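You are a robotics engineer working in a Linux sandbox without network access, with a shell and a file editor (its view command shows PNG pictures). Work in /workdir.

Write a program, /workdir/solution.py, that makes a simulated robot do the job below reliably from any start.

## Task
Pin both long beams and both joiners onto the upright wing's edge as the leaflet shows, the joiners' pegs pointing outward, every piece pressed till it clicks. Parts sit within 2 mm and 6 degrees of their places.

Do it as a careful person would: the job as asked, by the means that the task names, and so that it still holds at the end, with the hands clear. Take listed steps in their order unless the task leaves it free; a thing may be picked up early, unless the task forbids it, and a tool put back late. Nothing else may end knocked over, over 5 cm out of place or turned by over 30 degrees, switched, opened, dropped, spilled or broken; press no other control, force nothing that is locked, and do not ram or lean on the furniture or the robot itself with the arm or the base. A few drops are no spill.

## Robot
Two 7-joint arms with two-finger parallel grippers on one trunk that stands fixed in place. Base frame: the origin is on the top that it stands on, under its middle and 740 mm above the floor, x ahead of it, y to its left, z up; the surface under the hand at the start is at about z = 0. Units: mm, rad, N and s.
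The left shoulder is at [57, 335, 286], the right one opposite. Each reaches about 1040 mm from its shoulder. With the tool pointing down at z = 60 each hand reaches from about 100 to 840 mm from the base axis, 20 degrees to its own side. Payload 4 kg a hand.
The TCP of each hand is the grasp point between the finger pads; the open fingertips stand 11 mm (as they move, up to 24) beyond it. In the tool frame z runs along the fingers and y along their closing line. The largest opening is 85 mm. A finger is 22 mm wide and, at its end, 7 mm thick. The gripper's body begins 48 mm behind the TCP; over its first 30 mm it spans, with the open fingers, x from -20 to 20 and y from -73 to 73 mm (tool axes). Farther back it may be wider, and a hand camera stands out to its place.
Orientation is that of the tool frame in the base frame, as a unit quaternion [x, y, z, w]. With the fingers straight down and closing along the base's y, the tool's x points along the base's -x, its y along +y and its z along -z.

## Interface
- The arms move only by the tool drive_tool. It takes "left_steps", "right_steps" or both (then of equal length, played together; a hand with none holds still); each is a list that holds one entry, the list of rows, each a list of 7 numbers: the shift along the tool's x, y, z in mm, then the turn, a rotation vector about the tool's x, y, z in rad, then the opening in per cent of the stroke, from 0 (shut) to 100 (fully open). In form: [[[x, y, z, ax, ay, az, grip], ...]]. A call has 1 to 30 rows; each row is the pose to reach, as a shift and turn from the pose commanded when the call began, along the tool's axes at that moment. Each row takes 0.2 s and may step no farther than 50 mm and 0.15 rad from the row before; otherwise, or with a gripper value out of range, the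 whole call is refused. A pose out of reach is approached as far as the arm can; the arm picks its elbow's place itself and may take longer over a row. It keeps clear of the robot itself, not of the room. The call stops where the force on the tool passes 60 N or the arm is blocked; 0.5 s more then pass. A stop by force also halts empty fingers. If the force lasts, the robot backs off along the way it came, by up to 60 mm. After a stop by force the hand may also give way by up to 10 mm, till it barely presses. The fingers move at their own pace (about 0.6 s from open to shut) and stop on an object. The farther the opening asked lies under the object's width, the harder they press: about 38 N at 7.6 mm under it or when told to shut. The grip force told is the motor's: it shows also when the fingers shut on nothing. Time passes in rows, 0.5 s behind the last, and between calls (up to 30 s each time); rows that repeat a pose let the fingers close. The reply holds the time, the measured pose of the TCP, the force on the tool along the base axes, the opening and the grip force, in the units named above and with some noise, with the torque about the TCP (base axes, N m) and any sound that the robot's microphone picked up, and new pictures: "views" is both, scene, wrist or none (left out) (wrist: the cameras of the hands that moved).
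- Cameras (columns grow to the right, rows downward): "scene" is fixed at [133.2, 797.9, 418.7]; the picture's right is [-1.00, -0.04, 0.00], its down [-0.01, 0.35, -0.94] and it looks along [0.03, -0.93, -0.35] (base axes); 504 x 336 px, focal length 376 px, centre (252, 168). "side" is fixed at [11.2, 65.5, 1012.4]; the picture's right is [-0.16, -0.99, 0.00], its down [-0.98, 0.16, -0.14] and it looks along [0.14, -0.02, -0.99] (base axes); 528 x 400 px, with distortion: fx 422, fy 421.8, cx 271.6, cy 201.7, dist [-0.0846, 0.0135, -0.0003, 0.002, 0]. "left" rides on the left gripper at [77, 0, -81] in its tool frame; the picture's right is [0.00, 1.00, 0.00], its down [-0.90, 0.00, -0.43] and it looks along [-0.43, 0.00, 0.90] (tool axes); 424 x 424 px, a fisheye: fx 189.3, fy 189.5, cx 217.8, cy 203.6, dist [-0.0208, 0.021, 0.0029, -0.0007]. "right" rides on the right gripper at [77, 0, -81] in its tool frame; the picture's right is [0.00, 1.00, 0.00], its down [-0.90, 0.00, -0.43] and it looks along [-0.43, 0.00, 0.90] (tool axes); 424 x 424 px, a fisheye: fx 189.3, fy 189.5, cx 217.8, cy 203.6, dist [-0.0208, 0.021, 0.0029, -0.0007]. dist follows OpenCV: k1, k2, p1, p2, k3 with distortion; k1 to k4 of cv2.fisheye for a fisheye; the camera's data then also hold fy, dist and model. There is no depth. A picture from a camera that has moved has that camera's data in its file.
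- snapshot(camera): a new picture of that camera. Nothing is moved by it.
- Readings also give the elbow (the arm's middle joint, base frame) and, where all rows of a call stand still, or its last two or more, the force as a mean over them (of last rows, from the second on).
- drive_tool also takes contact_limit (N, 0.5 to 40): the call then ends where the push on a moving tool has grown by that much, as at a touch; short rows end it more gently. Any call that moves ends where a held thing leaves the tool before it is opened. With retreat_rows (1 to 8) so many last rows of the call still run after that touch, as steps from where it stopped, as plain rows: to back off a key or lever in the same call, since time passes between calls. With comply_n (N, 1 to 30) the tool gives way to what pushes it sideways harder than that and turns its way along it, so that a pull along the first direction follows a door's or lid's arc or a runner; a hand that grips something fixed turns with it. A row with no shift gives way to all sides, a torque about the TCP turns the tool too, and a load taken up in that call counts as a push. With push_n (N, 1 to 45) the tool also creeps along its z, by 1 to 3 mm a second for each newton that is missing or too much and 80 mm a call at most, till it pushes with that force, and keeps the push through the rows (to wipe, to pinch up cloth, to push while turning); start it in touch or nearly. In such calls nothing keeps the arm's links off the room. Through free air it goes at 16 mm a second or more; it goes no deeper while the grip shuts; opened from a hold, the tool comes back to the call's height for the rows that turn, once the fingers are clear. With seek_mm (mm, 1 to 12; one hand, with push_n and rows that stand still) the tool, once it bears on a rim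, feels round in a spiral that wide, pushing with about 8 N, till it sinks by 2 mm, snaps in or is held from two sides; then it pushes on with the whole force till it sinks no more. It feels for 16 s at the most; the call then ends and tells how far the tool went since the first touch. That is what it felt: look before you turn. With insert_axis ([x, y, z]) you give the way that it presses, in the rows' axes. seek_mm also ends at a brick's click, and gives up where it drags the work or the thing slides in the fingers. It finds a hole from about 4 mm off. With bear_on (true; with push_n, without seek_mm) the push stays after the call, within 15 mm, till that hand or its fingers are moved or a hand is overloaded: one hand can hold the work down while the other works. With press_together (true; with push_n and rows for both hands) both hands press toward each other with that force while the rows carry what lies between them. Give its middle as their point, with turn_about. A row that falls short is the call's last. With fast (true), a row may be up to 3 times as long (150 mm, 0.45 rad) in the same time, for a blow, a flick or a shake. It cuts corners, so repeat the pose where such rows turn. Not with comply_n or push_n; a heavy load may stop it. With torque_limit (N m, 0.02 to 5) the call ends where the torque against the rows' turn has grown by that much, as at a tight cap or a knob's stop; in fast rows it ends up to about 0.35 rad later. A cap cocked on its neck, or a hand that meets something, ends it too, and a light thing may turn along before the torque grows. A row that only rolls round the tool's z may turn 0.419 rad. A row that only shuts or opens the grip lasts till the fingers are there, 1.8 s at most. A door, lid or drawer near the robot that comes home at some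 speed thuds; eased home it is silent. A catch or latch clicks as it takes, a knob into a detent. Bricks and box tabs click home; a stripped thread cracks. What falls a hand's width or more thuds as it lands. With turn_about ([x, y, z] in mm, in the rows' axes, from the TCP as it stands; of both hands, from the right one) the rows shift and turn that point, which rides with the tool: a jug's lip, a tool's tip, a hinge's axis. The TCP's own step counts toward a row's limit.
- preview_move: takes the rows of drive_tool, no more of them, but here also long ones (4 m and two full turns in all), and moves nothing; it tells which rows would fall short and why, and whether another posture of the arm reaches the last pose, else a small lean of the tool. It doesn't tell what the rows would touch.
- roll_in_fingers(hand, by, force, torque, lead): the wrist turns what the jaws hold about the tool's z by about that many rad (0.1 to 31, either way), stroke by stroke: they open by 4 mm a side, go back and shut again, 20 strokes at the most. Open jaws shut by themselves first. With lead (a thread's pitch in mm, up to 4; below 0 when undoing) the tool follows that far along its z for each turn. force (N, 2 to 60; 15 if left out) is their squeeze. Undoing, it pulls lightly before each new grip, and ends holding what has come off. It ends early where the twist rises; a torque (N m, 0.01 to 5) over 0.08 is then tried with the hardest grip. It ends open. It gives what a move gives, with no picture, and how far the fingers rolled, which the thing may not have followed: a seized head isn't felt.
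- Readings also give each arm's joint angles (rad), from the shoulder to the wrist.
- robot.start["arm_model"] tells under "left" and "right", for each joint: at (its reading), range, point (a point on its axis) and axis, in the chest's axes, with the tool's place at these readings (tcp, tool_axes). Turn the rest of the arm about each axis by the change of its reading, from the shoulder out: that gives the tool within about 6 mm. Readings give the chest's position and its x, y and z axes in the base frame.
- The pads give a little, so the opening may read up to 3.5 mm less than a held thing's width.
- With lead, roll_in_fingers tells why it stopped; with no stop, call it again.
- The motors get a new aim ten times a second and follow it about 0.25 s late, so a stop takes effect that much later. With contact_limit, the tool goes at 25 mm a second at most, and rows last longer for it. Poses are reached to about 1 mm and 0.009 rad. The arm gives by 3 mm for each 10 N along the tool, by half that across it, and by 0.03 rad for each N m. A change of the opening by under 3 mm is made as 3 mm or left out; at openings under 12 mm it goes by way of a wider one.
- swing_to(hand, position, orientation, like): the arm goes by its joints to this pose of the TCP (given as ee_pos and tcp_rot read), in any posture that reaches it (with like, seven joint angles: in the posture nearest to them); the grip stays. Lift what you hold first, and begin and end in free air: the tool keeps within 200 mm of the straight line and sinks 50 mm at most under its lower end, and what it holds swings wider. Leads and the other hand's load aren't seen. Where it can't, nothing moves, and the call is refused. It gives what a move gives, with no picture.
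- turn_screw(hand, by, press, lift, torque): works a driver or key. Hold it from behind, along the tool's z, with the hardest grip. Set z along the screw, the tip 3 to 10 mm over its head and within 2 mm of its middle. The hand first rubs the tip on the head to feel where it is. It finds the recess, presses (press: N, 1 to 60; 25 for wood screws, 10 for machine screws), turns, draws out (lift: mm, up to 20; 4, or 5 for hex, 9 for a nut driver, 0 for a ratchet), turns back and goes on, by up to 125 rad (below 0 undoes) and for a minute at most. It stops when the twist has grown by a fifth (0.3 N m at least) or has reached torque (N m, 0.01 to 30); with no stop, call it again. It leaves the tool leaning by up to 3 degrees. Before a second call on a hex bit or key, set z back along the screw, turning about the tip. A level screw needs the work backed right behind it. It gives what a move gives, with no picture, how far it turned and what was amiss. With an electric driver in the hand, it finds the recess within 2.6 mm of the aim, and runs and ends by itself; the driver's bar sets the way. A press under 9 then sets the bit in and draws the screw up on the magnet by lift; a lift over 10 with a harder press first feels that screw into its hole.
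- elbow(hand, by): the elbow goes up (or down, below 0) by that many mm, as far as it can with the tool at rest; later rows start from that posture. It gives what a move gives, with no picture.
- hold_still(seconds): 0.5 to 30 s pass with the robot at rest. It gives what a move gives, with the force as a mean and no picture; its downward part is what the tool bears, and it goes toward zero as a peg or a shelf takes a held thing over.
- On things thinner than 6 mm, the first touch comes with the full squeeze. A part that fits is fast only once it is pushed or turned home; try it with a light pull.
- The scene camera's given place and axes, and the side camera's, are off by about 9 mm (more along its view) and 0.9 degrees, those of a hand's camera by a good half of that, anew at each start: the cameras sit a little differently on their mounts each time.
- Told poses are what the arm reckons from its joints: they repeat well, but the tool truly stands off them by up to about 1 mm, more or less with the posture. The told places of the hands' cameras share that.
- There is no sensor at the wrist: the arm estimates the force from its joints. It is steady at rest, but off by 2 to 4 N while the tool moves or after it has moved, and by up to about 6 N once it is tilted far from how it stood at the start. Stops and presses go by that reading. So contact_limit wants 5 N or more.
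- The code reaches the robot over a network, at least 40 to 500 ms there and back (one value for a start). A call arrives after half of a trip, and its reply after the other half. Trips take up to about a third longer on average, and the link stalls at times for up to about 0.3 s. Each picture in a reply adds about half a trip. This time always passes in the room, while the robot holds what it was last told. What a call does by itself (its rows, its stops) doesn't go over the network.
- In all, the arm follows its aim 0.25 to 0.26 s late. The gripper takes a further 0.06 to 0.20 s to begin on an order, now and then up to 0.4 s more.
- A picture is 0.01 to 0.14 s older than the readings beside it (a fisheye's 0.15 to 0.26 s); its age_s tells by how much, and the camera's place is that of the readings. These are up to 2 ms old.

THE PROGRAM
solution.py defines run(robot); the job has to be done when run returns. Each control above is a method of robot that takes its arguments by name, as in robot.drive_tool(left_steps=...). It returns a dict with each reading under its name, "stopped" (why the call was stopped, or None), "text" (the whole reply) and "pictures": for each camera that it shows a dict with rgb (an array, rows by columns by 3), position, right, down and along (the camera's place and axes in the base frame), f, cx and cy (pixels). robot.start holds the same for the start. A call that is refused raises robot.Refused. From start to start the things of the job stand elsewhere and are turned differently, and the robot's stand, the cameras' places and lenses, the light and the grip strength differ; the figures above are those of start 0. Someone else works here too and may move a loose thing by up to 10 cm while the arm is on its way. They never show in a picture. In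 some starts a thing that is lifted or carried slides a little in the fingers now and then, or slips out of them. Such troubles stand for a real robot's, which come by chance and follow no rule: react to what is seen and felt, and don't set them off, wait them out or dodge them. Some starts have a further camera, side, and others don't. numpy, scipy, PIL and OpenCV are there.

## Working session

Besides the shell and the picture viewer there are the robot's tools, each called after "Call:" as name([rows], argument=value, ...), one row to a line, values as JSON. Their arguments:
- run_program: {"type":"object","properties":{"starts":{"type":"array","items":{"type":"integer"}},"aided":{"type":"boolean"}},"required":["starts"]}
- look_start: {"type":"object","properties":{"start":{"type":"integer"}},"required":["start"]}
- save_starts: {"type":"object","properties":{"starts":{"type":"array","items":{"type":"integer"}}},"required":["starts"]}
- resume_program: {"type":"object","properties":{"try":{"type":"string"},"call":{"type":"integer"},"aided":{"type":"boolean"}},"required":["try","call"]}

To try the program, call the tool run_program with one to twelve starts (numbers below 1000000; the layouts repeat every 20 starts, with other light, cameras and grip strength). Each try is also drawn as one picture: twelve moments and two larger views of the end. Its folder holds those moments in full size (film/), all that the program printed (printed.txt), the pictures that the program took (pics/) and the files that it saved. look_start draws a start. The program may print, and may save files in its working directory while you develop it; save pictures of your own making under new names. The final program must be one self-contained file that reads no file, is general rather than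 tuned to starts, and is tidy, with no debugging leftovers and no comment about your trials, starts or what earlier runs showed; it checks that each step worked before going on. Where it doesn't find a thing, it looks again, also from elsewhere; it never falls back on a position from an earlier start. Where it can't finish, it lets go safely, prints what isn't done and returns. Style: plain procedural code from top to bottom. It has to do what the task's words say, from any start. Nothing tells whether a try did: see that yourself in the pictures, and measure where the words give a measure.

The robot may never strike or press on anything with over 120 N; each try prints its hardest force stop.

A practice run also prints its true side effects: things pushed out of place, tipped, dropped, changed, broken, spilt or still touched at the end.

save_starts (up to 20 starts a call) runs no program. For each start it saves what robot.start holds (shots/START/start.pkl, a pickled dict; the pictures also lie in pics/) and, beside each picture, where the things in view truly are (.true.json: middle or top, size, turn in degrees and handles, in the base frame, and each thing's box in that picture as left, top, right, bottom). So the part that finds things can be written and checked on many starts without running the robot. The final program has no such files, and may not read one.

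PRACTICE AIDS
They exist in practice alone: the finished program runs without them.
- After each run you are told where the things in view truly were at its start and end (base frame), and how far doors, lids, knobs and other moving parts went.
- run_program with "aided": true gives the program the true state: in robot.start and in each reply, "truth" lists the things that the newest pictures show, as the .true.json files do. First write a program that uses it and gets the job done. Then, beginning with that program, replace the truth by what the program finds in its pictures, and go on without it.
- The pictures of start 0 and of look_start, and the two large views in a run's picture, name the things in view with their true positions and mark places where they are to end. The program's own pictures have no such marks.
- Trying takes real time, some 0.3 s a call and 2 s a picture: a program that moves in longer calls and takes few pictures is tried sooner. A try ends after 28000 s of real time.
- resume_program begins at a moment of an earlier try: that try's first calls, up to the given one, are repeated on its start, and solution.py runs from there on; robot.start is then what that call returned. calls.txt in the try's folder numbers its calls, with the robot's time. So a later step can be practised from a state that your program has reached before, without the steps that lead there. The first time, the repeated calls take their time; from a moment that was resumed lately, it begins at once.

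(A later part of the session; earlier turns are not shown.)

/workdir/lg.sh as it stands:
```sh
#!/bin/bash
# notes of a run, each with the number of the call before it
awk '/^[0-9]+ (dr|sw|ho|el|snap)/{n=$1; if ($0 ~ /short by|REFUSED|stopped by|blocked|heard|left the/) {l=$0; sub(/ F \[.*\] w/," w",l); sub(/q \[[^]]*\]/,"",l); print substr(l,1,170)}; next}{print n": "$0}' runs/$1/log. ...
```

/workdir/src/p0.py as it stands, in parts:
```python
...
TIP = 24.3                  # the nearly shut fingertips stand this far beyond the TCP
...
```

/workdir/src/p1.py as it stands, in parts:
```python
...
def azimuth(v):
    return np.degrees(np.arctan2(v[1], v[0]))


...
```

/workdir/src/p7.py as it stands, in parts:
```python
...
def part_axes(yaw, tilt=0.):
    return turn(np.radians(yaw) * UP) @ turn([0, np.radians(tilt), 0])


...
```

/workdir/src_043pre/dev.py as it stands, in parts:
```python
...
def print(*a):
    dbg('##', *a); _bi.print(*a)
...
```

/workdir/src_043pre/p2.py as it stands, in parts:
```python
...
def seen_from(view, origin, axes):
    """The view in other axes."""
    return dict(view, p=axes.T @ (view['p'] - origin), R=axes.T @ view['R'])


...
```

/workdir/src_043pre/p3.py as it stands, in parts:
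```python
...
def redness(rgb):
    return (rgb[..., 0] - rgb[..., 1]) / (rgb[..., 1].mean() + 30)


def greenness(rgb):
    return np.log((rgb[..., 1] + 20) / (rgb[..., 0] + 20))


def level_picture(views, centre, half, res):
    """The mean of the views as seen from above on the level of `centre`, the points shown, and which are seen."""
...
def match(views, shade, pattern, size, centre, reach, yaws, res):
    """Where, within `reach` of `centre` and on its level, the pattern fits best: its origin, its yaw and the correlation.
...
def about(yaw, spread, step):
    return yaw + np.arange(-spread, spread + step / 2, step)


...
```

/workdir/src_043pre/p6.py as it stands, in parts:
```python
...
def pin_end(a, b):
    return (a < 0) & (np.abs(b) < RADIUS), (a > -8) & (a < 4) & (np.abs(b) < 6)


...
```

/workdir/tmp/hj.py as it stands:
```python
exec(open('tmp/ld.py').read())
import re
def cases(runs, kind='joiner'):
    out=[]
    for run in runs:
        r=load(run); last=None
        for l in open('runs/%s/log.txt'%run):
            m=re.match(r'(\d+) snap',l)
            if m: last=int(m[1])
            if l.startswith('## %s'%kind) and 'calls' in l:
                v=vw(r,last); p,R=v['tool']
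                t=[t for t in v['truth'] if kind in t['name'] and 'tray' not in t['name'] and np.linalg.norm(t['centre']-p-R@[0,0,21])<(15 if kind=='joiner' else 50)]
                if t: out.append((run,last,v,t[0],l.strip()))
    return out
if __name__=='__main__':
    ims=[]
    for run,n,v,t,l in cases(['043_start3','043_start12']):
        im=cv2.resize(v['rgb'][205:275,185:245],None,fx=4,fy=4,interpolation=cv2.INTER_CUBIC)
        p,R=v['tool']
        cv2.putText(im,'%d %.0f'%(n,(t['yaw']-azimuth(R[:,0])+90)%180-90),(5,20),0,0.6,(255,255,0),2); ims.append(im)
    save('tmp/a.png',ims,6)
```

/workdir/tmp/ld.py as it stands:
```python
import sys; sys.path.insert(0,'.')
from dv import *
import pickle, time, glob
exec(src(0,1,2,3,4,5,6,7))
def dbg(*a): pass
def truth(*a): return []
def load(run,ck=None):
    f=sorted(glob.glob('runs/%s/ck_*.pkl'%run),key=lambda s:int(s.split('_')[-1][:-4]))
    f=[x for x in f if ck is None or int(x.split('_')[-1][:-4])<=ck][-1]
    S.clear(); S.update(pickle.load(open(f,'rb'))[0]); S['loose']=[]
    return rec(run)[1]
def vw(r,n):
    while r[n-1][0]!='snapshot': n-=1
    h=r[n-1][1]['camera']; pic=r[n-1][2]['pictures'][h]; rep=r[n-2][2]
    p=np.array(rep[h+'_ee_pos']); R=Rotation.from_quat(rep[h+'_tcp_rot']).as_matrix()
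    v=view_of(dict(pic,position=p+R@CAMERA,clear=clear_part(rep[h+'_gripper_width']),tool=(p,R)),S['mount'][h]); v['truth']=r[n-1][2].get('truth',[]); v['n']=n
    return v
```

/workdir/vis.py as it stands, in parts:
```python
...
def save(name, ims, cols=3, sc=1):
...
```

```bash
cd /workdir; cat > tmp/hj2.py <<'EOF'
__name__='x'; exec(open('tmp/hj.py').read())
C=cases(['043_start0','043_start2','043_start3','043_start12'])
def red2(rgb): return np.clip(-greenness(rgb),0.2,0.55)
def red3(rgb): return np.clip(-greenness(rgb),0.15,0.8)
def red4(rgb): return np.clip(redness(rgb),0.2,0.6)
def gap(a,b): return (np.abs(b)>5)&(np.abs(b)<11), (np.abs(a)<9)&(np.abs(b)>3)&(np.abs(b)<14)
def peg(a,b): return (a<12)&(np.abs(b)<2.4)|(np.hypot(a,b)<3.8),(a>0)&(a<15)&(np.abs(b)<5)
rows=[]
for run,n,v,t,l in C:
    p,R=v['tool']; A=part_axes(t['yaw'],0)
    sgn=np.sign(A[:,0]@R[:,0]); 
    ty=azimuth(np.r_[(R.T@part_axes(t['yaw'],11*(t['tilt']>4))[:,0])[:2]*[sgn,-sgn],0])
    Ax=R*[sgn,-sgn,-1]
    ring=t['centre']-4.2*A[:,0]; x0=np.round((ring-p)@Ax[:,0]/5)*5
    w=seen_from(dict(v,clear=np.ones((424,424),bool)),p+R@[0,0,TIP-2.5],Ax)
    # symmetry of the fingers
    rgb,P,_=level_picture([w],np.array([-sgn*6,0,3.]),(7,13),0.1); g=np.abs(np.gradient(np.log(rgb.mean(-1)+20),axis=1))
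    g=g.mean(0); cc=np.convolve(g*(np.abs(np.arange(-130,131))>55),g*(np.abs(np.arange(-130,131))>55)); k=cc[230:291].argmax()-30; mid=k*0.05
    row=[ty,mid]
    for sh in (redness,red2,red3,red4):
        for m in (0,mid):
            row.append(match([w],sh,peg,(15,5),np.array([x0,m,0]),(4,0),about(0,22,0.5),0.1)[1]-ty)
    rows.append(row); print(run,n,int(sgn),x0,np.round(row,1))
rows=np.array(rows); print(np.sqrt((rows**2).mean(0)).round(2))
EOF
python tmp/hj2.py
```

```text
043_start0 785 1 0.0 [ 1.6  0.  -2.6 -2.6 -1.6 -1.6 -1.6 -1.6 -1.6 -1.6]
043_start0 834 1 5.0 [-6.3 -0.2 -9.2 -7.7 -5.2 -4.2 -5.2 -4.2 -8.2 -6.7]
043_start0 922 1 5.0 [ 4.3 -0.2 -1.3 -0.3 -1.8 -0.8 -2.3 -0.8 -1.3 -0.3]
043_start0 944 -1 5.0 [  4.2   0.    5.8   5.8   0.3   0.3   2.3   2.3 -19.2 -19.2]
043_start0 1047 1 5.0 [-2.4 -0.2 -3.6 -2.1 -4.1 -2.6 -3.6 -2.6 -3.6 -2.1]
043_start0 1102 1 5.0 [-1.6 -0.  -0.4  0.1 -1.4 -0.9 -1.9 -0.9  0.1  1.6]
043_start0 1223 1 5.0 [-4.4  0.  -0.6 -0.6 -0.6 -0.6 -0.6 -0.6 -0.6 -0.6]
043_start0 1260 1 5.0 [-2.7 -0.2 -3.3 -2.3 -3.8 -2.3 -3.8 -2.3 -3.3 -1.8]
043_start0 1367 1 5.0 [-2.2 -0.2 -3.3 -2.3 -3.3 -2.3 -3.3 -2.3 -3.3 -2.3]
043_start2 617 -1 5.0 [ 4.4 -0.4 -2.4  0.6  2.1  4.6  1.6  4.6 -1.4  1.6]
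043_start2 639 1 5.0 [ 2.1  0.2  0.9 -0.6 -2.1 -2.1 -2.1 -2.1 -2.1 -2.1]
043_start2 662 1 0.0 [-0.2  0.4  0.2 -1.8  3.7  0.2  3.7  0.2  0.2  0.2]
043_start2 718 -1 5.0 [ 0.  -0.4  1.5  4.5  1.5  5.   1.5  4.5  2.   5. ]
043_start2 740 -1 5.0 [ 3.9 -0.3  7.6  9.6  6.6  8.6  6.6  8.6  5.6  8.6]
043_start2 868 -1 5.0 [ 3.5 -0.3 -4.  -1.  -0.5  1.5 -0.5  1.  -3.5 -0.5]
043_start2 894 1 0.0 [ 2.1  0.2  1.4 -0.6  2.4  0.4  2.4  0.4  1.9 -2.1]
043_start3 500 1 5.0 [-4.   0.   2.5  2.5 -0.5 -0.5 -0.5 -0.5  2.5  2.5]
043_start3 547 1 5.0 [ 2.2 -0.2 -2.2 -1.2 -3.7 -2.2 -3.7 -2.2 -2.2 -2.2]
043_start3 640 1 5.0 [-10.7  -0.   -3.8  -3.8  -4.3  -3.8  -4.3  -3.8  -3.8  -3.3]
043_start3 699 -1 5.0 [-8.3  0.   0.8  0.3 -3.2 -3.7 -3.2 -3.7  1.8  1.8]
043_start3 720 1 5.0 [-6.8 -0.2 -4.7 -3.7 -4.7 -3.7 -4.7 -3.7 -4.7 -3.7]
043_start3 767 1 5.0 [-4.8 -0.1 -7.2 -6.7 -3.7 -3.2 -3.7 -2.7 -6.7 -6.2]
043_start3 789 1 5.0 [-7.  -0.2 -5.5 -3.5 -5.5 -3.5 -5.5 -3.5 -5.5 -3.5]
043_start3 859 -1 5.0 [-9.9  0.2  0.9 -0.6  1.9  0.4  1.4 -0.1  0.9 -0.6]
043_start3 883 -1 5.0 [ 6.3  0.2 -2.3 -3.8  3.7  1.7  3.7  1.7 -1.3 -6.3]
043_start12 696 1 -0.0 [ 0.1  0.  -4.1 -4.1 -4.6 -4.6 -4.6 -4.6 -4.6 -4.6]
043_start12 788 -1 5.0 [ -7.1   0.  -14.9 -14.9   1.6   1.6   1.6   1.6   5.1   5.1]
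043_start12 837 1 5.0 [-13.6   0.   -7.4  -7.4  -5.9  -5.9  -5.9  -5.9  -7.4  -7.4]
043_start12 864 -1 5.0 [-1.4  0.   1.9  1.9  1.4  1.4  1.9  1.9  1.9  1.9]
043_start12 886 -1 -0.0 [-1.   0.  10.  10.   9.5  9.5  9.   9.   5.5  5.5]
043_start12 936 1 5.0 [-5.  -0.  -4.  -3.5 -4.5 -4.5 -5.  -4.5 -3.5 -3. ]
043_start12 994 1 5.0 [-4.2  0.  -3.3 -3.3 -4.3 -4.3 -4.3 -4.3 -3.3 -3.3]
043_start12 1189 1 5.0 [-7.8  0.  -4.2 -4.2 -4.7 -4.7 -4.7 -4.7 -3.7 -3.7]
043_start12 1237 1 5.0 [-0.   0.  -3.  -3.  -3.5 -3.5 -4.  -4.  -3.  -3. ]
[5.37 0.18 4.94 4.81 3.83 3.68 3.84 3.65 4.97 5.  ]
```

```bash
cd /workdir; cat > tmp/hj3.py <<'EOF'
__name__='x'; exec(open('tmp/hj.py').read())
C=cases(['043_start0','043_start2','043_start3','043_start12'])
ims=[]
for run,n,v,t,l in C[::2]:
    p,R=v['tool']; A=part_axes(t['yaw'],0)
    sgn=np.sign(A[:,0]@R[:,0]); 
    ty=azimuth(np.r_[(R.T@part_axes(t['yaw'],11*(t['tilt']>4))[:,0])[:2]*[sgn,-sgn],0])
    Ax=R*[sgn,-sgn,-1]
    w=seen_from(dict(v,clear=np.ones((424,424),bool)),p+R@[0,0,TIP-2.5],Ax)
    rgb,P,_=level_picture([w],np.array([6,0,0.]),(16,8),0.1)
    a=rgb.astype(np.uint8); b=np.dstack([np.clip(-greenness(rgb)*300,0,255)]*3).astype(np.uint8)
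    im=np.hstack([a,b]); im[::4,80]=(0,255,0); im[::4,241]=(0,255,0)
    cv2.putText(im,'%d %.0f %d'%(n,ty,sgn),(5,20),0,0.6,(255,255,0),2); ims.append(im)
save('tmp/a.png',ims,5)
EOF
python tmp/hj3.py
```

```text
(no output)
```

View /workdir/tmp/a.png

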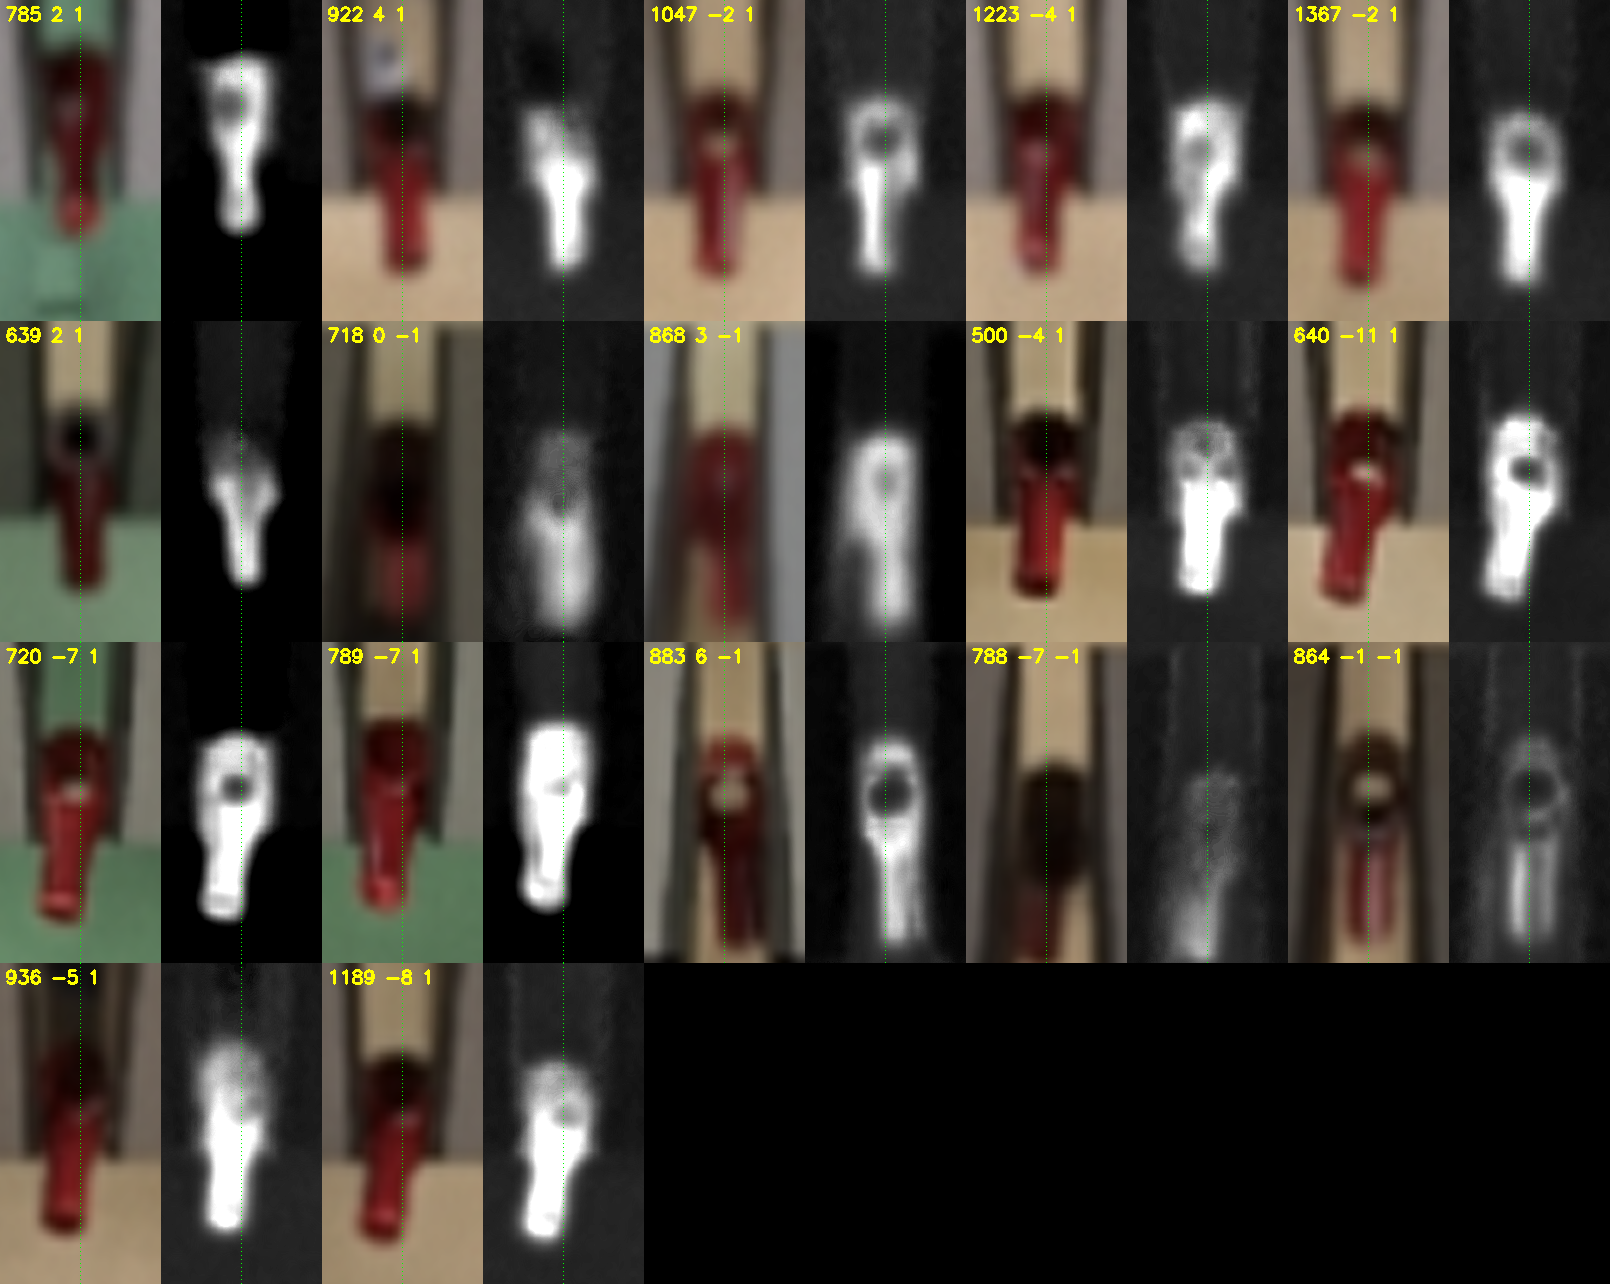

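```bash
cd /workdir; cat > tmp/hj2.py <<'EOF'
__name__='x'; exec(open('tmp/hj.py').read())
C=cases(['043_start0','043_start2','043_start3','043_start12'])
def red2(rgb): return np.clip(-greenness(rgb),0.2,0.55)
def red3(rgb): return np.clip(-greenness(rgb),0.25,0.45)
def gr(rgb): return -np.log(rgb[...,1]+25)
def mix(rgb): return red2(rgb)+0.2*gr(rgb)
rows=[]
for run,n,v,t,l in C:
    p,R=v['tool']; A=part_axes(t['yaw'],0)
    sgn=np.sign(A[:,0]@R[:,0]); 
    ty=azimuth(np.r_[(R.T@part_axes(t['yaw'],11*(t['tilt']>4))[:,0])[:2]*[sgn,-sgn],0])
    Ax=R*[sgn,-sgn,-1]
    ring=t['centre']-4.2*A[:,0]; x0=np.round((ring-p)@Ax[:,0]/5)*5
    w=seen_from(dict(v,clear=np.ones((424,424),bool)),p+R@[0,0,TIP-2.5],Ax)
    row=[ty,sgn]; sc=[]
    for sh in (red2,red3,gr,mix):
        tip,yaw,s=match([w],sh,lambda a,b:(pin_end(a,b)[0],(a>-5)&(a<3)&(np.abs(b)<4.5)),(8,6),np.array([x0+12.5,0,0]),(4,4),[0.],0.1)
        row.append(np.degrees(tip[1]/10)); sc+= [tip[0]-x0,s]
    rows.append(row); print(run,n,x0,np.round(row,1),np.round(sc,2))
rows=np.array(rows)
for s in (1,-1):
  r=rows[rows[:,1]==s]
  for k in range(2,6):
    c=np.polyfit(r[:,0],r[:,k],1); print(s,k,c.round(2),(r[:,k]-np.polyval(c,r[:,0])).std().round(2),np.sqrt(((r[:,k]/c[0]-r[:,0])**2).mean()).round(2))
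EOF
python tmp/hj2.py
```

```text
043_start0 785 0.0 [ 1.6  1.  -0.6 -0.6 -1.1 -0.6] [12.9   0.82 12.9   0.78 13.6   0.89 12.9   0.87]
043_start0 834 5.0 [-6.3  1.  -9.2 -9.2 -8.  -8.6] [12.5   0.9  12.5   0.85 13.1   0.94 12.7   0.92]
043_start0 922 5.0 [4.3 1.  2.3 2.3 1.7 1.7] [11.8   0.93 11.8   0.89 12.2   0.94 11.9   0.94]
043_start0 944 5.0 [ 4.2 -1.   6.9  0.   3.4  4. ] [14.    0.53  8.5   0.41 15.    0.82 14.7   0.77]
043_start0 1047 5.0 [-2.4  1.  -5.2 -5.2 -5.2 -5.2] [12.4   0.88 12.4   0.84 12.7   0.92 12.5   0.91]
043_start0 1102 5.0 [-1.6  1.  -2.3 -2.3 -3.4 -2.9] [12.8   0.96 12.8   0.92 12.9   0.94 12.8   0.96]
043_start0 1223 5.0 [-4.4  1.  -4.6 -4.6 -4.  -4. ] [11.8   0.92 11.8   0.88 12.2   0.93 11.9   0.94]
043_start0 1260 5.0 [-2.7  1.  -5.7 -5.7 -6.3 -5.7] [12.2   0.92 12.2   0.88 12.3   0.95 12.2   0.94]
043_start0 1367 5.0 [-2.2  1.  -4.6 -4.6 -4.6 -4.6] [13.3   0.95 13.3   0.91 13.6   0.94 13.3   0.96]
043_start2 617 5.0 [ 4.4 -1.   5.2  5.2 10.9  6.9] [13.9   0.91 13.9   0.87 13.6   0.88 13.9   0.93]
043_start2 639 5.0 [2.1 1.  1.7 1.7 1.1 1.1] [10.9   0.79 10.9   0.75 11.6   0.95 11.2   0.88]
043_start2 662 0.0 [-0.2  1.   1.1  0.6  2.3  1.7] [12.5   0.79 12.5   0.75 12.9   0.87 12.5   0.86]
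043_start2 718 5.0 [ 0.  -1.   1.7  1.7  0.   1.7] [14.7   0.95 14.9   0.91  8.5   0.77 15.    0.92]
043_start2 740 5.0 [ 3.9 -1.   8.   8.   9.2  8.6] [14.9   0.86 14.7   0.81 15.2   0.72 15.    0.89]
043_start2 868 5.0 [ 3.5 -1.   2.3  2.9  8.   3.4] [15.1   0.94 15.2   0.91 14.9   0.89 15.    0.95]
043_start2 894 0.0 [2.1 1.  4.  4.  6.9 5.2] [10.4   0.91 10.5   0.87 10.2   0.88 10.4   0.93]
043_start3 500 5.0 [-4.   1.  -4.  -4.  -5.2 -4.6] [12.3   0.96 12.3   0.92 12.5   0.96 12.4   0.97]
043_start3 547 5.0 [ 2.2  1.  -0.6 -0.6 -1.1 -0.6] [12.8   0.95 12.8   0.91 12.8   0.97 12.8   0.97]
043_start3 640 5.0 [-10.7   1.  -12.6 -12.6 -12.6 -12.6] [12.7   0.95 12.8   0.91 13.    0.96 12.8   0.96]
043_start3 699 5.0 [ -8.3  -1.  -10.3 -10.9 -22.9 -22.9] [16.    0.77 15.8   0.68 15.6   0.64 15.8   0.78]
043_start3 720 5.0 [-6.8  1.  -9.7 -9.7 -9.7 -9.7] [12.5   0.92 12.5   0.88 12.9   0.95 12.6   0.94]
043_start3 767 5.0 [-4.8  1.  -7.4 -7.4 -6.9 -6.9] [11.4   0.95 11.4   0.91 11.9   0.91 11.5   0.95]
043_start3 789 5.0 [ -7.    1.  -10.3 -10.3 -10.3 -10.3] [11.4   0.93 11.4   0.89 11.3   0.94 11.3   0.96]
043_start3 859 5.0 [-9.9 -1.  -7.4 -6.9  1.7 -6.9] [16.1   0.89 16.    0.85  8.5   0.69 15.9   0.85]
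043_start3 883 5.0 [ 6.3 -1.   8.   8.  11.5  9.2] [14.9   0.91 14.9   0.88 14.    0.81 14.8   0.92]
043_start12 696 -0.0 [ 0.1  1.  -3.4 -3.4 -3.4 -3.4] [12.7   0.94 12.8   0.9  13.4   0.9  12.8   0.95]
043_start12 788 5.0 [-7.1 -1.  -5.7 -5.7  4.  -6.9] [16.5   0.9  16.5   0.87  8.6   0.77 16.5   0.87]
043_start12 837 5.0 [-13.6   1.  -16.6 -16.6 -16.  -16.6] [13.5   0.96 13.5   0.91 13.5   0.94 13.5   0.96]
043_start12 864 5.0 [-1.4 -1.   0.   0.   1.1  0.6] [14.2   0.87 14.    0.84 14.3   0.48 14.2   0.81]
043_start12 886 -0.0 [-1.  -1.   3.4  3.4  3.4  2.9] [12.2   0.76 12.2   0.71  8.5   0.75 12.3   0.79]
043_start12 936 5.0 [-5.   1.  -8.  -8.  -9.2 -8.6] [11.8   0.96 11.8   0.92 12.    0.96 11.9   0.97]
043_start12 994 5.0 [-4.2  1.  -6.9 -6.9 -8.  -7.4] [12.4   0.96 12.4   0.92 12.6   0.92 12.5   0.96]
043_start12 1189 5.0 [ -7.8   1.  -10.9 -10.9 -11.5 -10.9] [12.7   0.95 12.7   0.91 12.7   0.96 12.7   0.97]
043_start12 1237 5.0 [-0.   1.  -2.9 -2.9 -3.4 -2.9] [12.7   0.95 12.7   0.91 13.    0.95 12.8   0.96]
1 2 [ 1.12 -1.59] 1.38 1.88
1 3 [ 1.12 -1.63] 1.33 1.88
1 4 [ 1.11 -1.68] 1.99 2.34
1 5 [ 1.11 -1.6 ] 1.59 2.03
-1 2 [1.07 1.61] 1.81 2.26
-1 3 [0.97 0.99] 2.5 2.77
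-1 4 [1.1  3.29] 6.71 6.8
-1 5 [1.41 0.74] 4.49 3.22
```

```bash
cd /workdir; ./lg.sh 043_start2 | grep -v "fits" | grep "CK joiner 7" -B6 -A60 | cut -c1-150
```

```text
884: grip risk 0.00 side 100 pitch 0 open 16 [ 269.7 -208.8 37.8]
892: width 7.7
894: held l joiner [ 5. -0.9 18. ] 102 168
894: ## joiner 6 calls 19 [([0.7,0.9,3.8],2,168)]
894: elbow 99 [ 0.7 1.2 -1.1 1.3 1. 1.3 2.7]
899: drop at [ 229. -183. 81.]
901: CK joiner 7 901
904: beam tray (array([ 230.78345563,-311.04546658,9. ]),(-90)) 0.92 [('beam tray',[231,-311,7],-90,0)]
904: rough [ 196.6 -196.6 8. ] -200 -0.02
910: joiner [ 187.7 -193.2 8. ] -364 0 -0.07 True 1.01 [(J[192,-193,3],0,90)]
910: joiner [ 187.8 -193.3 8. ] -361.8 0 0.11 False 1.02 [(J[192,-193,3],0,90)]
910: grip risk 0.25 side -92 pitch -20 open 23 [ 191.9 -197.4 27. ]
915: touch True [ 0.7 0. -1.1]
918: width 16.1
925: laid [ 255. -195. 1.]
928: rough [ 246. -171. 8.] -50 -0.02
938: joiner [ 244.7 -172.4 8. ] -35 0 -0.09 True 0.82 [(J[248,-174,3],127,90)]
938: joiner [ 251.3 -177.4 8. ] 130 0 0.09 False 1.22 [(J[248,-174,3],127,90)]
938: grip risk 0.60 side -170 pitch 0 open 21 [ 254.5 -173.1 24.7]
944: touch True [ 0.6 -0.7 12.8]
945: width 21.7
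948: rough [ 244.3 -171.4 8. ] -40 -0
958: joiner [ 251.5 -177.5 8. ] 129.4 0 -0.07 True 1.16 [(J[248,-174,3],127,90)]
958: joiner [ 251.2 -177.2 8. ] 128 0 0.11 False 1.16 [(J[248,-174,3],127,90)]
958: grip risk 1.44 side -172 pitch 0 open 24 [ 253.7 -174.2 24.7]
964: touch True [ 0.1 -0.6 12.7]
965: width 24.8
968: rough [ 245.2 -172.2 8. ] -40 -0.02
978: joiner [ 251.7 -177.6 8. ] 129.2 0 -0.07 True 1.15 [(J[248,-174,3],127,90)]
978: joiner [ 251.4 -177.3 8. ] 128 0 0.11 False 1.17 [(J[248,-174,3],127,90)]
982: sweep 0.93 side -150 pitch 20 [ 245.2 -183. 27. ] [8.7 5. 0. ]
985: touch True [ 0. 0.4 -1. ]
991: rough [ 252.4 -164.3 8. ] -50 0
997: joiner [ 252.5 -165. 8. ] -37.2 0 -0.07 True 0.99 [(J[256,-167,3],127,90)]
997: joiner [ 259. -170.3 8. ] 128.6 0 0.1 False 1.09 [(J[256,-167,3],127,90)]
997: grip risk 0.44 side -141 pitch 40 open 22 [ 264.2 -162.1 26.1]
1001: touch True [-0.3 0.2 11.7]
1002: width 22.8
1002: elbow 53 [ 0.4 1.1 -0.8 1.6 -0.1 0.7 1.7]
1006: rough [ 252. -165.3 8. ] -40 -0
1010: elbow 51 [ 1.8 1. 0.9 1.5 -0.8 1.1 -1.1]
1016: joiner [ 259.1 -171. 8. ] 128 0 -0.01 True 0.99 [(J[256,-167,3],127,90)]
1016: joiner [ 258.7 -170.6 8. ] 128 0 0.12 False 1.01 [(J[256,-167,3],127,90)]
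1016: grip risk 1.46 side -142 pitch 40 open 23 [ 264. -162.4 26.1]
1020: touch True [ 0.3 -0.3 12. ]
1021: width 22.8
1021: elbow 78 [ 0.3 1.1 -0.9 1.6 0.1 0.7 1.6]
1025: rough [ 252.7 -165.6 8. ] -40 -0.02
1029: elbow 50 [ 1.8 1. 0.9 1.5 -0.8 1.1 -1.1]
1035: joiner [ 259.1 -170.9 8. ] 128 0 -0.03 True 1.03 [(J[256,-167,3],127,90)]
1035: joiner [ 258.8 -170.6 8. ] 128 0 0.11 False 1.05 [(J[256,-167,3],127,90)]
1035: grip risk 1.51 side -52 pitch -20 open 11 [ 259.4 -169.8 27. ]
1039: touch True [-0. -0.1 9.5]
1040: width 10.8
1043: rough [ 252.8 -164.6 8. ] -40 -0
1053: joiner [ 259.3 -170.6 8. ] 128 0 -0.05 True 1.05 [(J[256,-167,3],127,90)]
1053: joiner [ 259. -170.3 8. ] 128 0 0.1 False 1.06 [(J[256,-167,3],127,90)]
1053: grip risk 2.23 side -52 pitch -20 open 11 [ 259.6 -169.5 27. ]
1057: touch True [ 0.1 -0.3 9.4]
1058: width 10.8
1061: rough [ 253. -165.3 8. ] -40 -0
1071: joiner [ 252.6 -164.9 8. ] -40.2 0 -0.08 True 0.94 [(J[256,-167,3],127,90)]
1071: joiner [ 258.9 -170.4 8. ] 128 0 0.1 False 1.12 [(J[256,-167,3],127,90)]
1071: grip risk 2.36 side 18 pitch 0 open 24 [ 260.1 -165.8 24.7]
1075: touch True [ 0.4 -0.5 12. ]
1076: width 24.1
1080: rough [ 251.9 -164.4 8. ] -40 -0.03
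```

```bash
cd /workdir; ./lg.sh 043_start2 | grep -v "fits" | awk -F: '$1>1080' | grep -vE "rough|elbow|beam tray|True 0.9|True 1\." | cut -c1-130 | head -70; for s in 0 2 3 12; do ./lg.sh 043_start$s | grep -E "^[0-9]+: beam \[" | cut -c1-110| grep -vE " 0 0\.[12][0-9]* True"; done
```

```text
124 drL 244 8 [256,-343.6,200.1] w 8 left hand out of reach,approached as far as the arm can: row 3 (row 3: joint 4 at its end (1 
125 drL 246 6 [255.2,-341.7,211.4] w 8 q left hand out of reach,approached as far as the arm can: row 1 (row 1: joint 4 at its end
126 drL 247 6 [254.9,-341,218] w 8 q left hand out of reach,approached as far as the arm can: row 1 (row 1: joint 4 at its end (1 
521 drL 1255 4 [252.9,-154.7,138.8] w 16.1 q heard: thud
643 drL 1540 4 [240.7,-221.5,159.9] w 16.4 q heard: thud
684 swing_to REFUSED it found no way there; nothing moved
686 drL 1617 6 [278,-300.5,285.8] w 16.1 q left hand out of reach,approached as far as the arm can: row 3 (row 3: joint 4 at its e
687 drL 1618 4 [277.8,-300.4,287.2] w 16.1 q left hand out of reach,approached as far as the arm can: row 1 (row 1: joint 4 at its
688 drL 1619 4 [277.8,-300.3,288.4] w 16.1 q left hand out of reach,approached as far as the arm can: row 1 (row 1: joint 4 at its
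751 drL 1750 8 [221.7,-310.7,312.4] w 16.4 left hand out of reach,approached as far as the arm can: row 6 (row 6: joint 4,6 at its
752 drL 1751 3 [221.3,-309.9,322.9] w 16.4 q left hand out of reach,approached as far as the arm can: row 1 (row 1: joint 4,6 at i
753 drL 1753 3 [221,-309.6,330.4] w 16.4 q left hand out of reach,approached as far as the arm can: row 1 (row 1: joint 4,6 at its
829 drL 1939 19 [425.7,236.6,219.4] w 16.1 left hand out of reach,approached as far as the arm can: row 14 (row 14: joint 6,7 at i
1088: joiner [ 258.7 -170.6 8. ] 128 0 0.11 False 0.99 [(J[256,-167,3],127,90)]
1090: sweep 0.11 side -60 pitch 0 [ 268.3 -188.3 24.7] [-5. 8.7 0. ]
1092: touch True [-0.2 -0.3 13.6]
1106: joiner [ 258.6 -170.5 8. ] 128 0 0.11 False 1.09 [(J[256,-167,3],127,90)]
1106: grip risk 2.76 side -142 pitch 40 open 23 [ 263.9 -162.3 26.1]
1110: touch True [ 0.2 0.4 12.1]
1111: width 22.8
1125: joiner [ 258.8 -170.4 8. ] 128 0 0.11 False 1.04 [(J[256,-167,3],127,90)]
1125: grip risk 3.23 side -62 pitch -20 open 14 [ 259. -170.1 27. ]
1129: touch True [-0.5 -0. 9.7]
1130: width 12.9
1142: joiner [ 249.3 -208.3 8. ] 34.2 0 0.1 False 1.11 [(J[253,-206,3],36,90)]
1142: grip risk 0.37 side -90 pitch 0 open 24 [ 252.7 -201.9 24.7]
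1146: touch True [ 1. -1.1 15. ]
1147: width 24.1
1157: joiner [ 249.3 -208.2 8. ] -326 0 0.11 False 1.11 [(J[253,-206,3],36,90)]
1157: grip risk 1.15 side -76 pitch 0 open 21 [ 251.1 -199.1 24.7]
1161: touch True [-0.4 0.9 8.2]
1162: width 20.6
1172: joiner [ 249.3 -208.4 8. ] 34.4 0 0.09 False 1.19 [(J[253,-206,3],36,90)]
1174: sweep 0.72 side 15 pitch -20 [ 239.2 -203.5 27. ] [11.6 3.1 0. ]
1177: touch True [ 0.7 0.1 -1.4]
1191: joiner [ 258.9 -170.6 8. ] 129.8 0 0.1 False 1.09 [(J[256,-167,3],127,90)]
1191: grip risk 0.27 side 20 pitch 0 open 21 [ 260. -166. 24.7]
1197: touch True [ 0.1 -0.6 12.2]
1198: width 20.6
1210: joiner [ 258.9 -170. 8. ] 128.2 0 0.11 False 1.03 [(J[256,-167,3],127,90)]
1210: grip risk 0.65 side -142 pitch 40 open 22 [ 264.1 -161.8 26.1]
1214: touch True [-0.1 0.4 11.5]
1215: width 22.8
1225: joiner [ 259.5 -170.7 8. ] 129.4 0 0.11 False 1.08 [(J[256,-167,3],127,90)]
1225: grip risk 1.08 side -51 pitch -20 open 11 [ 260.1 -169.8 27. ]
1229: touch True [ 0.2 -0.2 10. ]
1230: width 10.8
1244: joiner [ 258.9 -170.5 8. ] 128 0 0.12 False 1.1 [(J[256,-167,3],127,90)]
1244: grip risk 1.51 side 18 pitch 0 open 24 [ 260.1 -166. 24.7]
1248: touch True [-0. -0.9 12.2]
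1249: width 24.1
1261: joiner [ 259.1 -170.1 8. ] 130 0 0.11 False 1.09 [(J[256,-167,3],127,90)]
1261: grip risk 1.81 side -140 pitch 40 open 23 [ 264.1 -161.8 26.1]
1265: touch True [-0.4 0.6 11.7]
1266: width 22.8
1280: joiner [ 258.8 -170.4 8. ] 128 0 0.11 False 1.07 [(J[256,-167,3],127,90)]
1282: sweep 0.11 side -60 pitch 0 [ 268.3 -188.2 24.7] [-5. 8.7 0. ]
1284: touch True [ 0.3 -0.4 13.7]
1298: joiner [ 258.9 -170.4 8. ] 128 0 0.11 False 1.12 [(J[256,-167,3],127,90)]
1298: grip risk 2.53 side -52 pitch -20 open 11 [ 259.5 -169.6 27. ]
1302: touch True [-0.5 -0.2 10.6]
1303: width 10.8
1316: joiner [ 258.9 -170.4 8. ] 128 0 0.11 False 1.11 [(J[256,-167,3],127,90)]
1316: grip risk 2.74 side 18 pitch 0 open 24 [ 260.1 -165.9 24.7]
1320: touch True [ 0.6 -0.2 12. ]
1321: width 24.1
1333: joiner [ 259.1 -170.3 8. ] 130 0 0.11 False 1.08 [(J[256,-167,3],127,90)]
1333: grip risk 2.64 side -130 pitch 40 open 21 [ 261.8 -162.2 26.1]
1337: touch True [-0.1 -0.2 11.4]
1338: width 20.6
94: beam [ 233.3 -185.1 44. ] -21 0 -0.29 True 0.85 []
94: beam [ 230.7 -184. 16. ] -21 0 0.19 False 0.99 [(B[232,-184,11],-21,85)]
122: beam [314.8 69.8 8. ] -0.5 0 -0.32 True 0.97 [(B[331,63,4],-1,90)]
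122: beam [331.1 62.8 8. ] -1.1 0 0.19 False 0.99 [(B[331,63,4],-1,90)]
147: beam [411.5 216.9 8. ] -60.5 0 -0.37 True 0.98 [(B[410,234,4],-61,90)]
147: beam [409.2 234. 8. ] -61.3 0 0.13 False 0.98 [(B[410,234,4],-61,90)]
189: beam [429.1 318.5 8. ] -29.4 0 0.07 True 0.68 [(B[430,318,4],-29,0)]
255: beam [ 203.3 -345.3 43.9] -96.5 -8 -0.36 True 0.47 []
255: beam [ 204.3 -334.4 16. ] -96.7 0 0.16 False 0.99 [(B[205,-333,12],-97,90)]
284: beam [329.2 -51.7 8. ] -1.9 0 -0.34 True 1.02 [(B[316,-45,4],178,90)]
284: beam [316.1 -44.6 8. ] -1.9 0 0.17 False 0.98 [(B[316,-45,4],178,90)]
309: beam [443.4 404.1 35. ] -22.5 0 -0.36 True 1.03 []
309: beam [429.4 409.7 8. ] -22.7 0 0.17 False 0.99 [(B[430,410,4],157,90)]
358: beam [ 193.3 -165.2 28.9] -78.7 20 0.05 True 1.01 [(B[192,-157,29],101,160)]
407: beam [ 220.5 -203.8 14. ] -123.2 4 0.09 True 0.68 [(B[225,-197,11],-123,177)]
430: beam [ 302.6 -133.9 10.9] -163.3 -4 -0.02 True 0.85 [(B[295,-137,8],-163,175)]
430: beam [ 290.4 -137.6 8. ] -163.3 0 -0.07 False 1.04 [(B[295,-137,8],-163,175)]
439: beam [ 302.6 -133.5 11.1] -163.3 -4 -0.01 True 0.83 [(B[295,-137,8],-163,175)]
464: beam [170.1 -37. 46. ] -90.4 0 -0.37 True 0.96 []
464: beam [181.8 -38.1 8. ] -90 0 -0.07 False 1.26 []
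484: beam [171.5 -54.9 43. ] -87 28 -0.4 True 1.06 []
484: beam [181.8 -41.1 8. ] -90 0 -0.05 False 1.45 []
494: beam [ 121.2 -101.6 8. ] -123 0 0.06 True 0.83 [(B[117,-109,4],-123,180)]
519: beam [ 271.2 -190. 45. ] -90.8 -4 -0.36 True 1.01 []
519: beam [ 270.9 -183.7 20. ] -90.8 0 0.15 False 0.99 [(B[271,-183,14],89,90)]
544: beam [ 329.5 -224. 8. ] -114 0 0.09 True 0.67 [(B[333,-217,4],66,180)]
562: beam [ 329.5 -224.1 8. ] -114.2 0 0.08 True 0.67 [(B[333,-217,4],66,180)]
574: beam [171.1 -56.2 45. ] -87 28 -0.4 True 1.07 []
574: beam [181.8 -40.5 8. ] -90 0 -0.05 False 1.39 []
585: beam [172. -16.9 44. ] -89.6 0 -0.3 True 0.97 []
585: beam [179.9 -20.3 20. ] -90 0 -0.09 False 0.97 []
602: beam [172.3 3.7 46.7] -90 4 -0.33 True 0.9 []
602: beam [180.1 29. 18.7] -91 -16 -0.11 False 1 []
645: beam [279.5 285.5 11.6] -79.1 -4 0.03 True 0.93 [(B[279,285,8],-79,12)]
115: beam [ 250.9 -351.5 46.7] -130.6 -8 -0.31 True 0.92 []
115: beam [ 256. -345.2 20. ] -130.8 0 0.17 False 0.98 [(B[259,-342,16],-131,84)]
150: beam [463.8 329.9 44.6] -134.1 -20 -0.32 True 0.97 []
150: beam [451.2 334.6 8. ] -136.9 0 0.13 False 1 [(B[451,334,4],-137,90)]
218: beam [ 267.2 -195. 16. ] -78.7 0 -0.36 True 1.14 [(B[260,-197,11],-79,90)]
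218: beam [ 261.6 -200.3 17. ] -78.9 0 0.08 False 0.98 [(B[260,-197,11],-79,90)]
246: beam [ 297.7 -148. 21.5] -25.2 -20 -0.37 True 0.91 [(B[305,-160,8],153,91)]
246: beam [ 307.1 -161.6 8. ] -27.4 0 0.16 False 0.98 [(B[305,-160,8],153,91)]
271: beam [312.3 -68.6 8. ] -9.6 0 -0.39 True 1.02 [(B[298,-73,4],170,90)]
271: beam [302.5 -73.3 8. ] -9.4 0 0.18 False 1.01 [(B[298,-73,4],170,90)]
298: beam [104.9 -87. 8. ] -49.1 0 0.04 True 0.64 [(B[110,-93,4],131,180)]
365: beam [ 344.3 -195.2 35.4] -104.1 -4 -0.36 True 1 []
365: beam [ 343.9 -197.3 8. ] -103.7 0 0.21 False 1 [(B[343,-197,4],-104,90)]
395: beam [ 165.3 -100.7 16. ] -91 0 -0.43 True 0.9 []
395: beam [180.3 -95.3 20. ] -89.4 0 -0.19 False 0.92 []
407: beam [ 115.4 -197.5 12.5] -140.6 0 -0.07 True 1.02 [(B[128,-188,9],39,6)]
407: beam [ 115.9 -197.2 8. ] -140.2 0 -0.28 False 1.03 [(B[128,-188,9],39,6)]
420: beam [ 115.5 -197.6 10.5] -140.4 4 -0.01 True 0.95 [(B[128,-188,9],39,6)]
449: beam [309.3 5.3 8. ] -118.2 0 -0.19 True 1.03 []
449: beam [297.3 4.1 44. ] -121.2 0 -0.45 False 1.07 []
479: beam [ 251.4 -284.8 17.6] -104.2 4 0.12 True 0.69 [(B[251,-285,15],76,6)]
533: beam [ 208.7 -222.3 27.7] -86.5 16 0.01 True 0.73 [(B[208,-214,28],-87,161)]
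96: beam [ 274.9 -306. 20. ] -92.4 0 0.03 True 0.87 [(B[276,-306,16],-92,0),(B[288,-303,21],-116,104),('beam t
111: beam [ 275.1 -306.7 20. ] -92.4 0 0.01 True 0.74 [(B[276,-307,16],-92,0),(B[290,-304,21],-114,104),('beam
127: beam [ 273.5 -306.6 20. ] -91.7 0 0.02 True 0.85 [(B[274,-307,16],-91,0),(B[289,-303,21],-113,105),('beam
197: beam [ 240.8 -308.5 13.5] -147.4 -4 0.06 True 0.47 [(B[234,-314,11],-147,177)]
283: beam [ 276.6 -272.5 50.5] -48.6 -12 -0.32 True 1.12 []
283: beam [ 272.2 -267.2 20. ] -48.2 0 0.13 False 1 [(B[270,-264,15],-48,84)]
309: beam [ 325.3 -183.3 11.6] -62.9 -4 0.01 True 0.95 [(B[319,-170,9],-63,5)]
332: beam [374.9 -24.7 8. ] -102.9 0 -0.04 True 0.45 []
332: beam [365.4 -38.5 34. ] -109.1 -24 -0.52 False 0.91 []
388: beam [ 257.9 -270.7 12.5] -75.5 0 -0.3 True 1.04 [(B[252,-273,9],104,90)]
388: beam [ 251.7 -272.9 12.5] -75.7 0 0.22 False 0.98 [(B[252,-273,9],104,90)]
414: beam [320.3 44.1 8. ] -21.3 0 -0.38 True 1.01 [(B[338,31,8],158,88)]
414: beam [335.5 31.1 11. ] -21.9 0 0.11 False 0.96 [(B[338,31,8],158,88)]
157: beam [ 252.5 -321.3 44.3] -60.6 -4 -0.31 True 1 []
157: beam [ 254.3 -325.3 20. ] -60.2 0 0.14 False 0.98 [(B[256,-325,16],-60,90)]
183: beam [ 155.6 -167. 8. ] -166.1 0 -0.55 True 1.04 []
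183: beam [ 150.2 -170. 8. ] -175.9 0 -0.54 False 1 []
214: beam [ 256.4 -358.8 12.5] -105.2 0 0.08 True 0.95 [(B[256,-367,11],75,178)]
235: beam [ 344.5 -252.1 16. ] -72.5 0 -0.39 True 1.32 [(B[335,-240,11],108,85)]
235: beam [ 334.8 -243.7 16. ] -72.5 0 0.07 False 0.99 [(B[335,-240,11],108,85)]
263: beam [ 348. -186.3 8. ] -5.6 0 -0.3 True 0.93 [(B[363,-193,4],-6,90)]
263: beam [ 362. -194.4 8. ] -5.8 0 0.21 False 1.01 [(B[363,-193,4],-6,90)]
289: beam [441. 266.6 46.7] -42.1 -28 -0.33 True 0.98 []
289: beam [426.9 263.7 8. ] -46.5 0 0.14 False 0.99 [(B[428,265,4],-46,90)]
316: beam [463.3 365.1 8. ] -45.6 0 -0.36 True 1.09 [(B[449,373,4],-45,90)]
316: beam [447.5 372.1 8. ] -45.6 0 0.14 False 1 [(B[449,373,4],-45,90)]
339: beam [376. 100.6 41.5] -9 4 -0.3 True 1.01 []
339: beam [373.9 100.7 8. ] -9 0 0.14 False 1 [(B[376,102,9],-9,91)]
362: beam [364.5 16.7 8. ] -163.5 0 -0.29 True 1.01 [(B[357,21,4],16,90)]
362: beam [357. 21.2 8. ] -163.7 0 0.21 False 1 [(B[357,21,4],16,90)]
386: beam [361.1 -94.9 8. ] -13.1 0 -0.31 True 0.9 [(B[358,-100,4],-13,90)]
386: beam [ 356.8 -100.5 8. ] -13.1 0 0.19 False 0.99 [(B[358,-100,4],-13,90)]
435: beam [ 192.7 -262.6 8. ] -82.1 0 -0.33 True 0.99 [(B[200,-258,4],-82,90)]
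435: beam [ 198.4 -258.4 8. ] -81.9 0 0.2 False 0.99 [(B[200,-258,4],-82,90)]
467: beam [142.9 -62.5 8. ] -21.6 0 -0.34 True 0.99 [(B[137,-66,4],159,90)]
467: beam [135.7 -66.7 8. ] -21.6 0 0.18 False 0.98 [(B[137,-66,4],159,90)]
497: beam [ 198.9 -262.7 11.5] -52.3 -4 0.15 True 0.74 [(B[201,-263,10],-52,7)]
528: beam [ 283.7 -242.2 16. ] -87.6 0 0.03 True 0.55 [(B[284,-219,13],-87,179)]
551: beam [ 287.2 -198.4 39.2] -101.5 -28 -0.36 True 0.98 []
551: beam [ 276.8 -201.3 17. ] -105.9 0 0.07 False 0.99 [(B[278,-201,12],-106,90)]
579: beam [ 410.7 -123.8 8. ] -112.9 0 -0.34 True 0.95 [(B[415,-132,4],-113,90)]
579: beam [ 413.4 -133.1 8. ] -112.7 0 0.18 False 0.98 [(B[415,-132,4],-113,90)]
608: beam [442.5 -54.2 19.4] -92.5 4 -0.33 True 1.07 [(B[438,-36,4],88,90)]
608: beam [436. -37. 8.] -92.1 0 0.14 False 1 [(B[438,-36,4],88,90)]
626: beam [444.1 -25.5 20.3] -92.4 8 -0.33 True 1.05 [(B[438,-36,4],88,90)]
626: beam [436.2 -36.4 8. ] -92 0 0.14 False 0.98 [(B[438,-36,4],88,90)]
```

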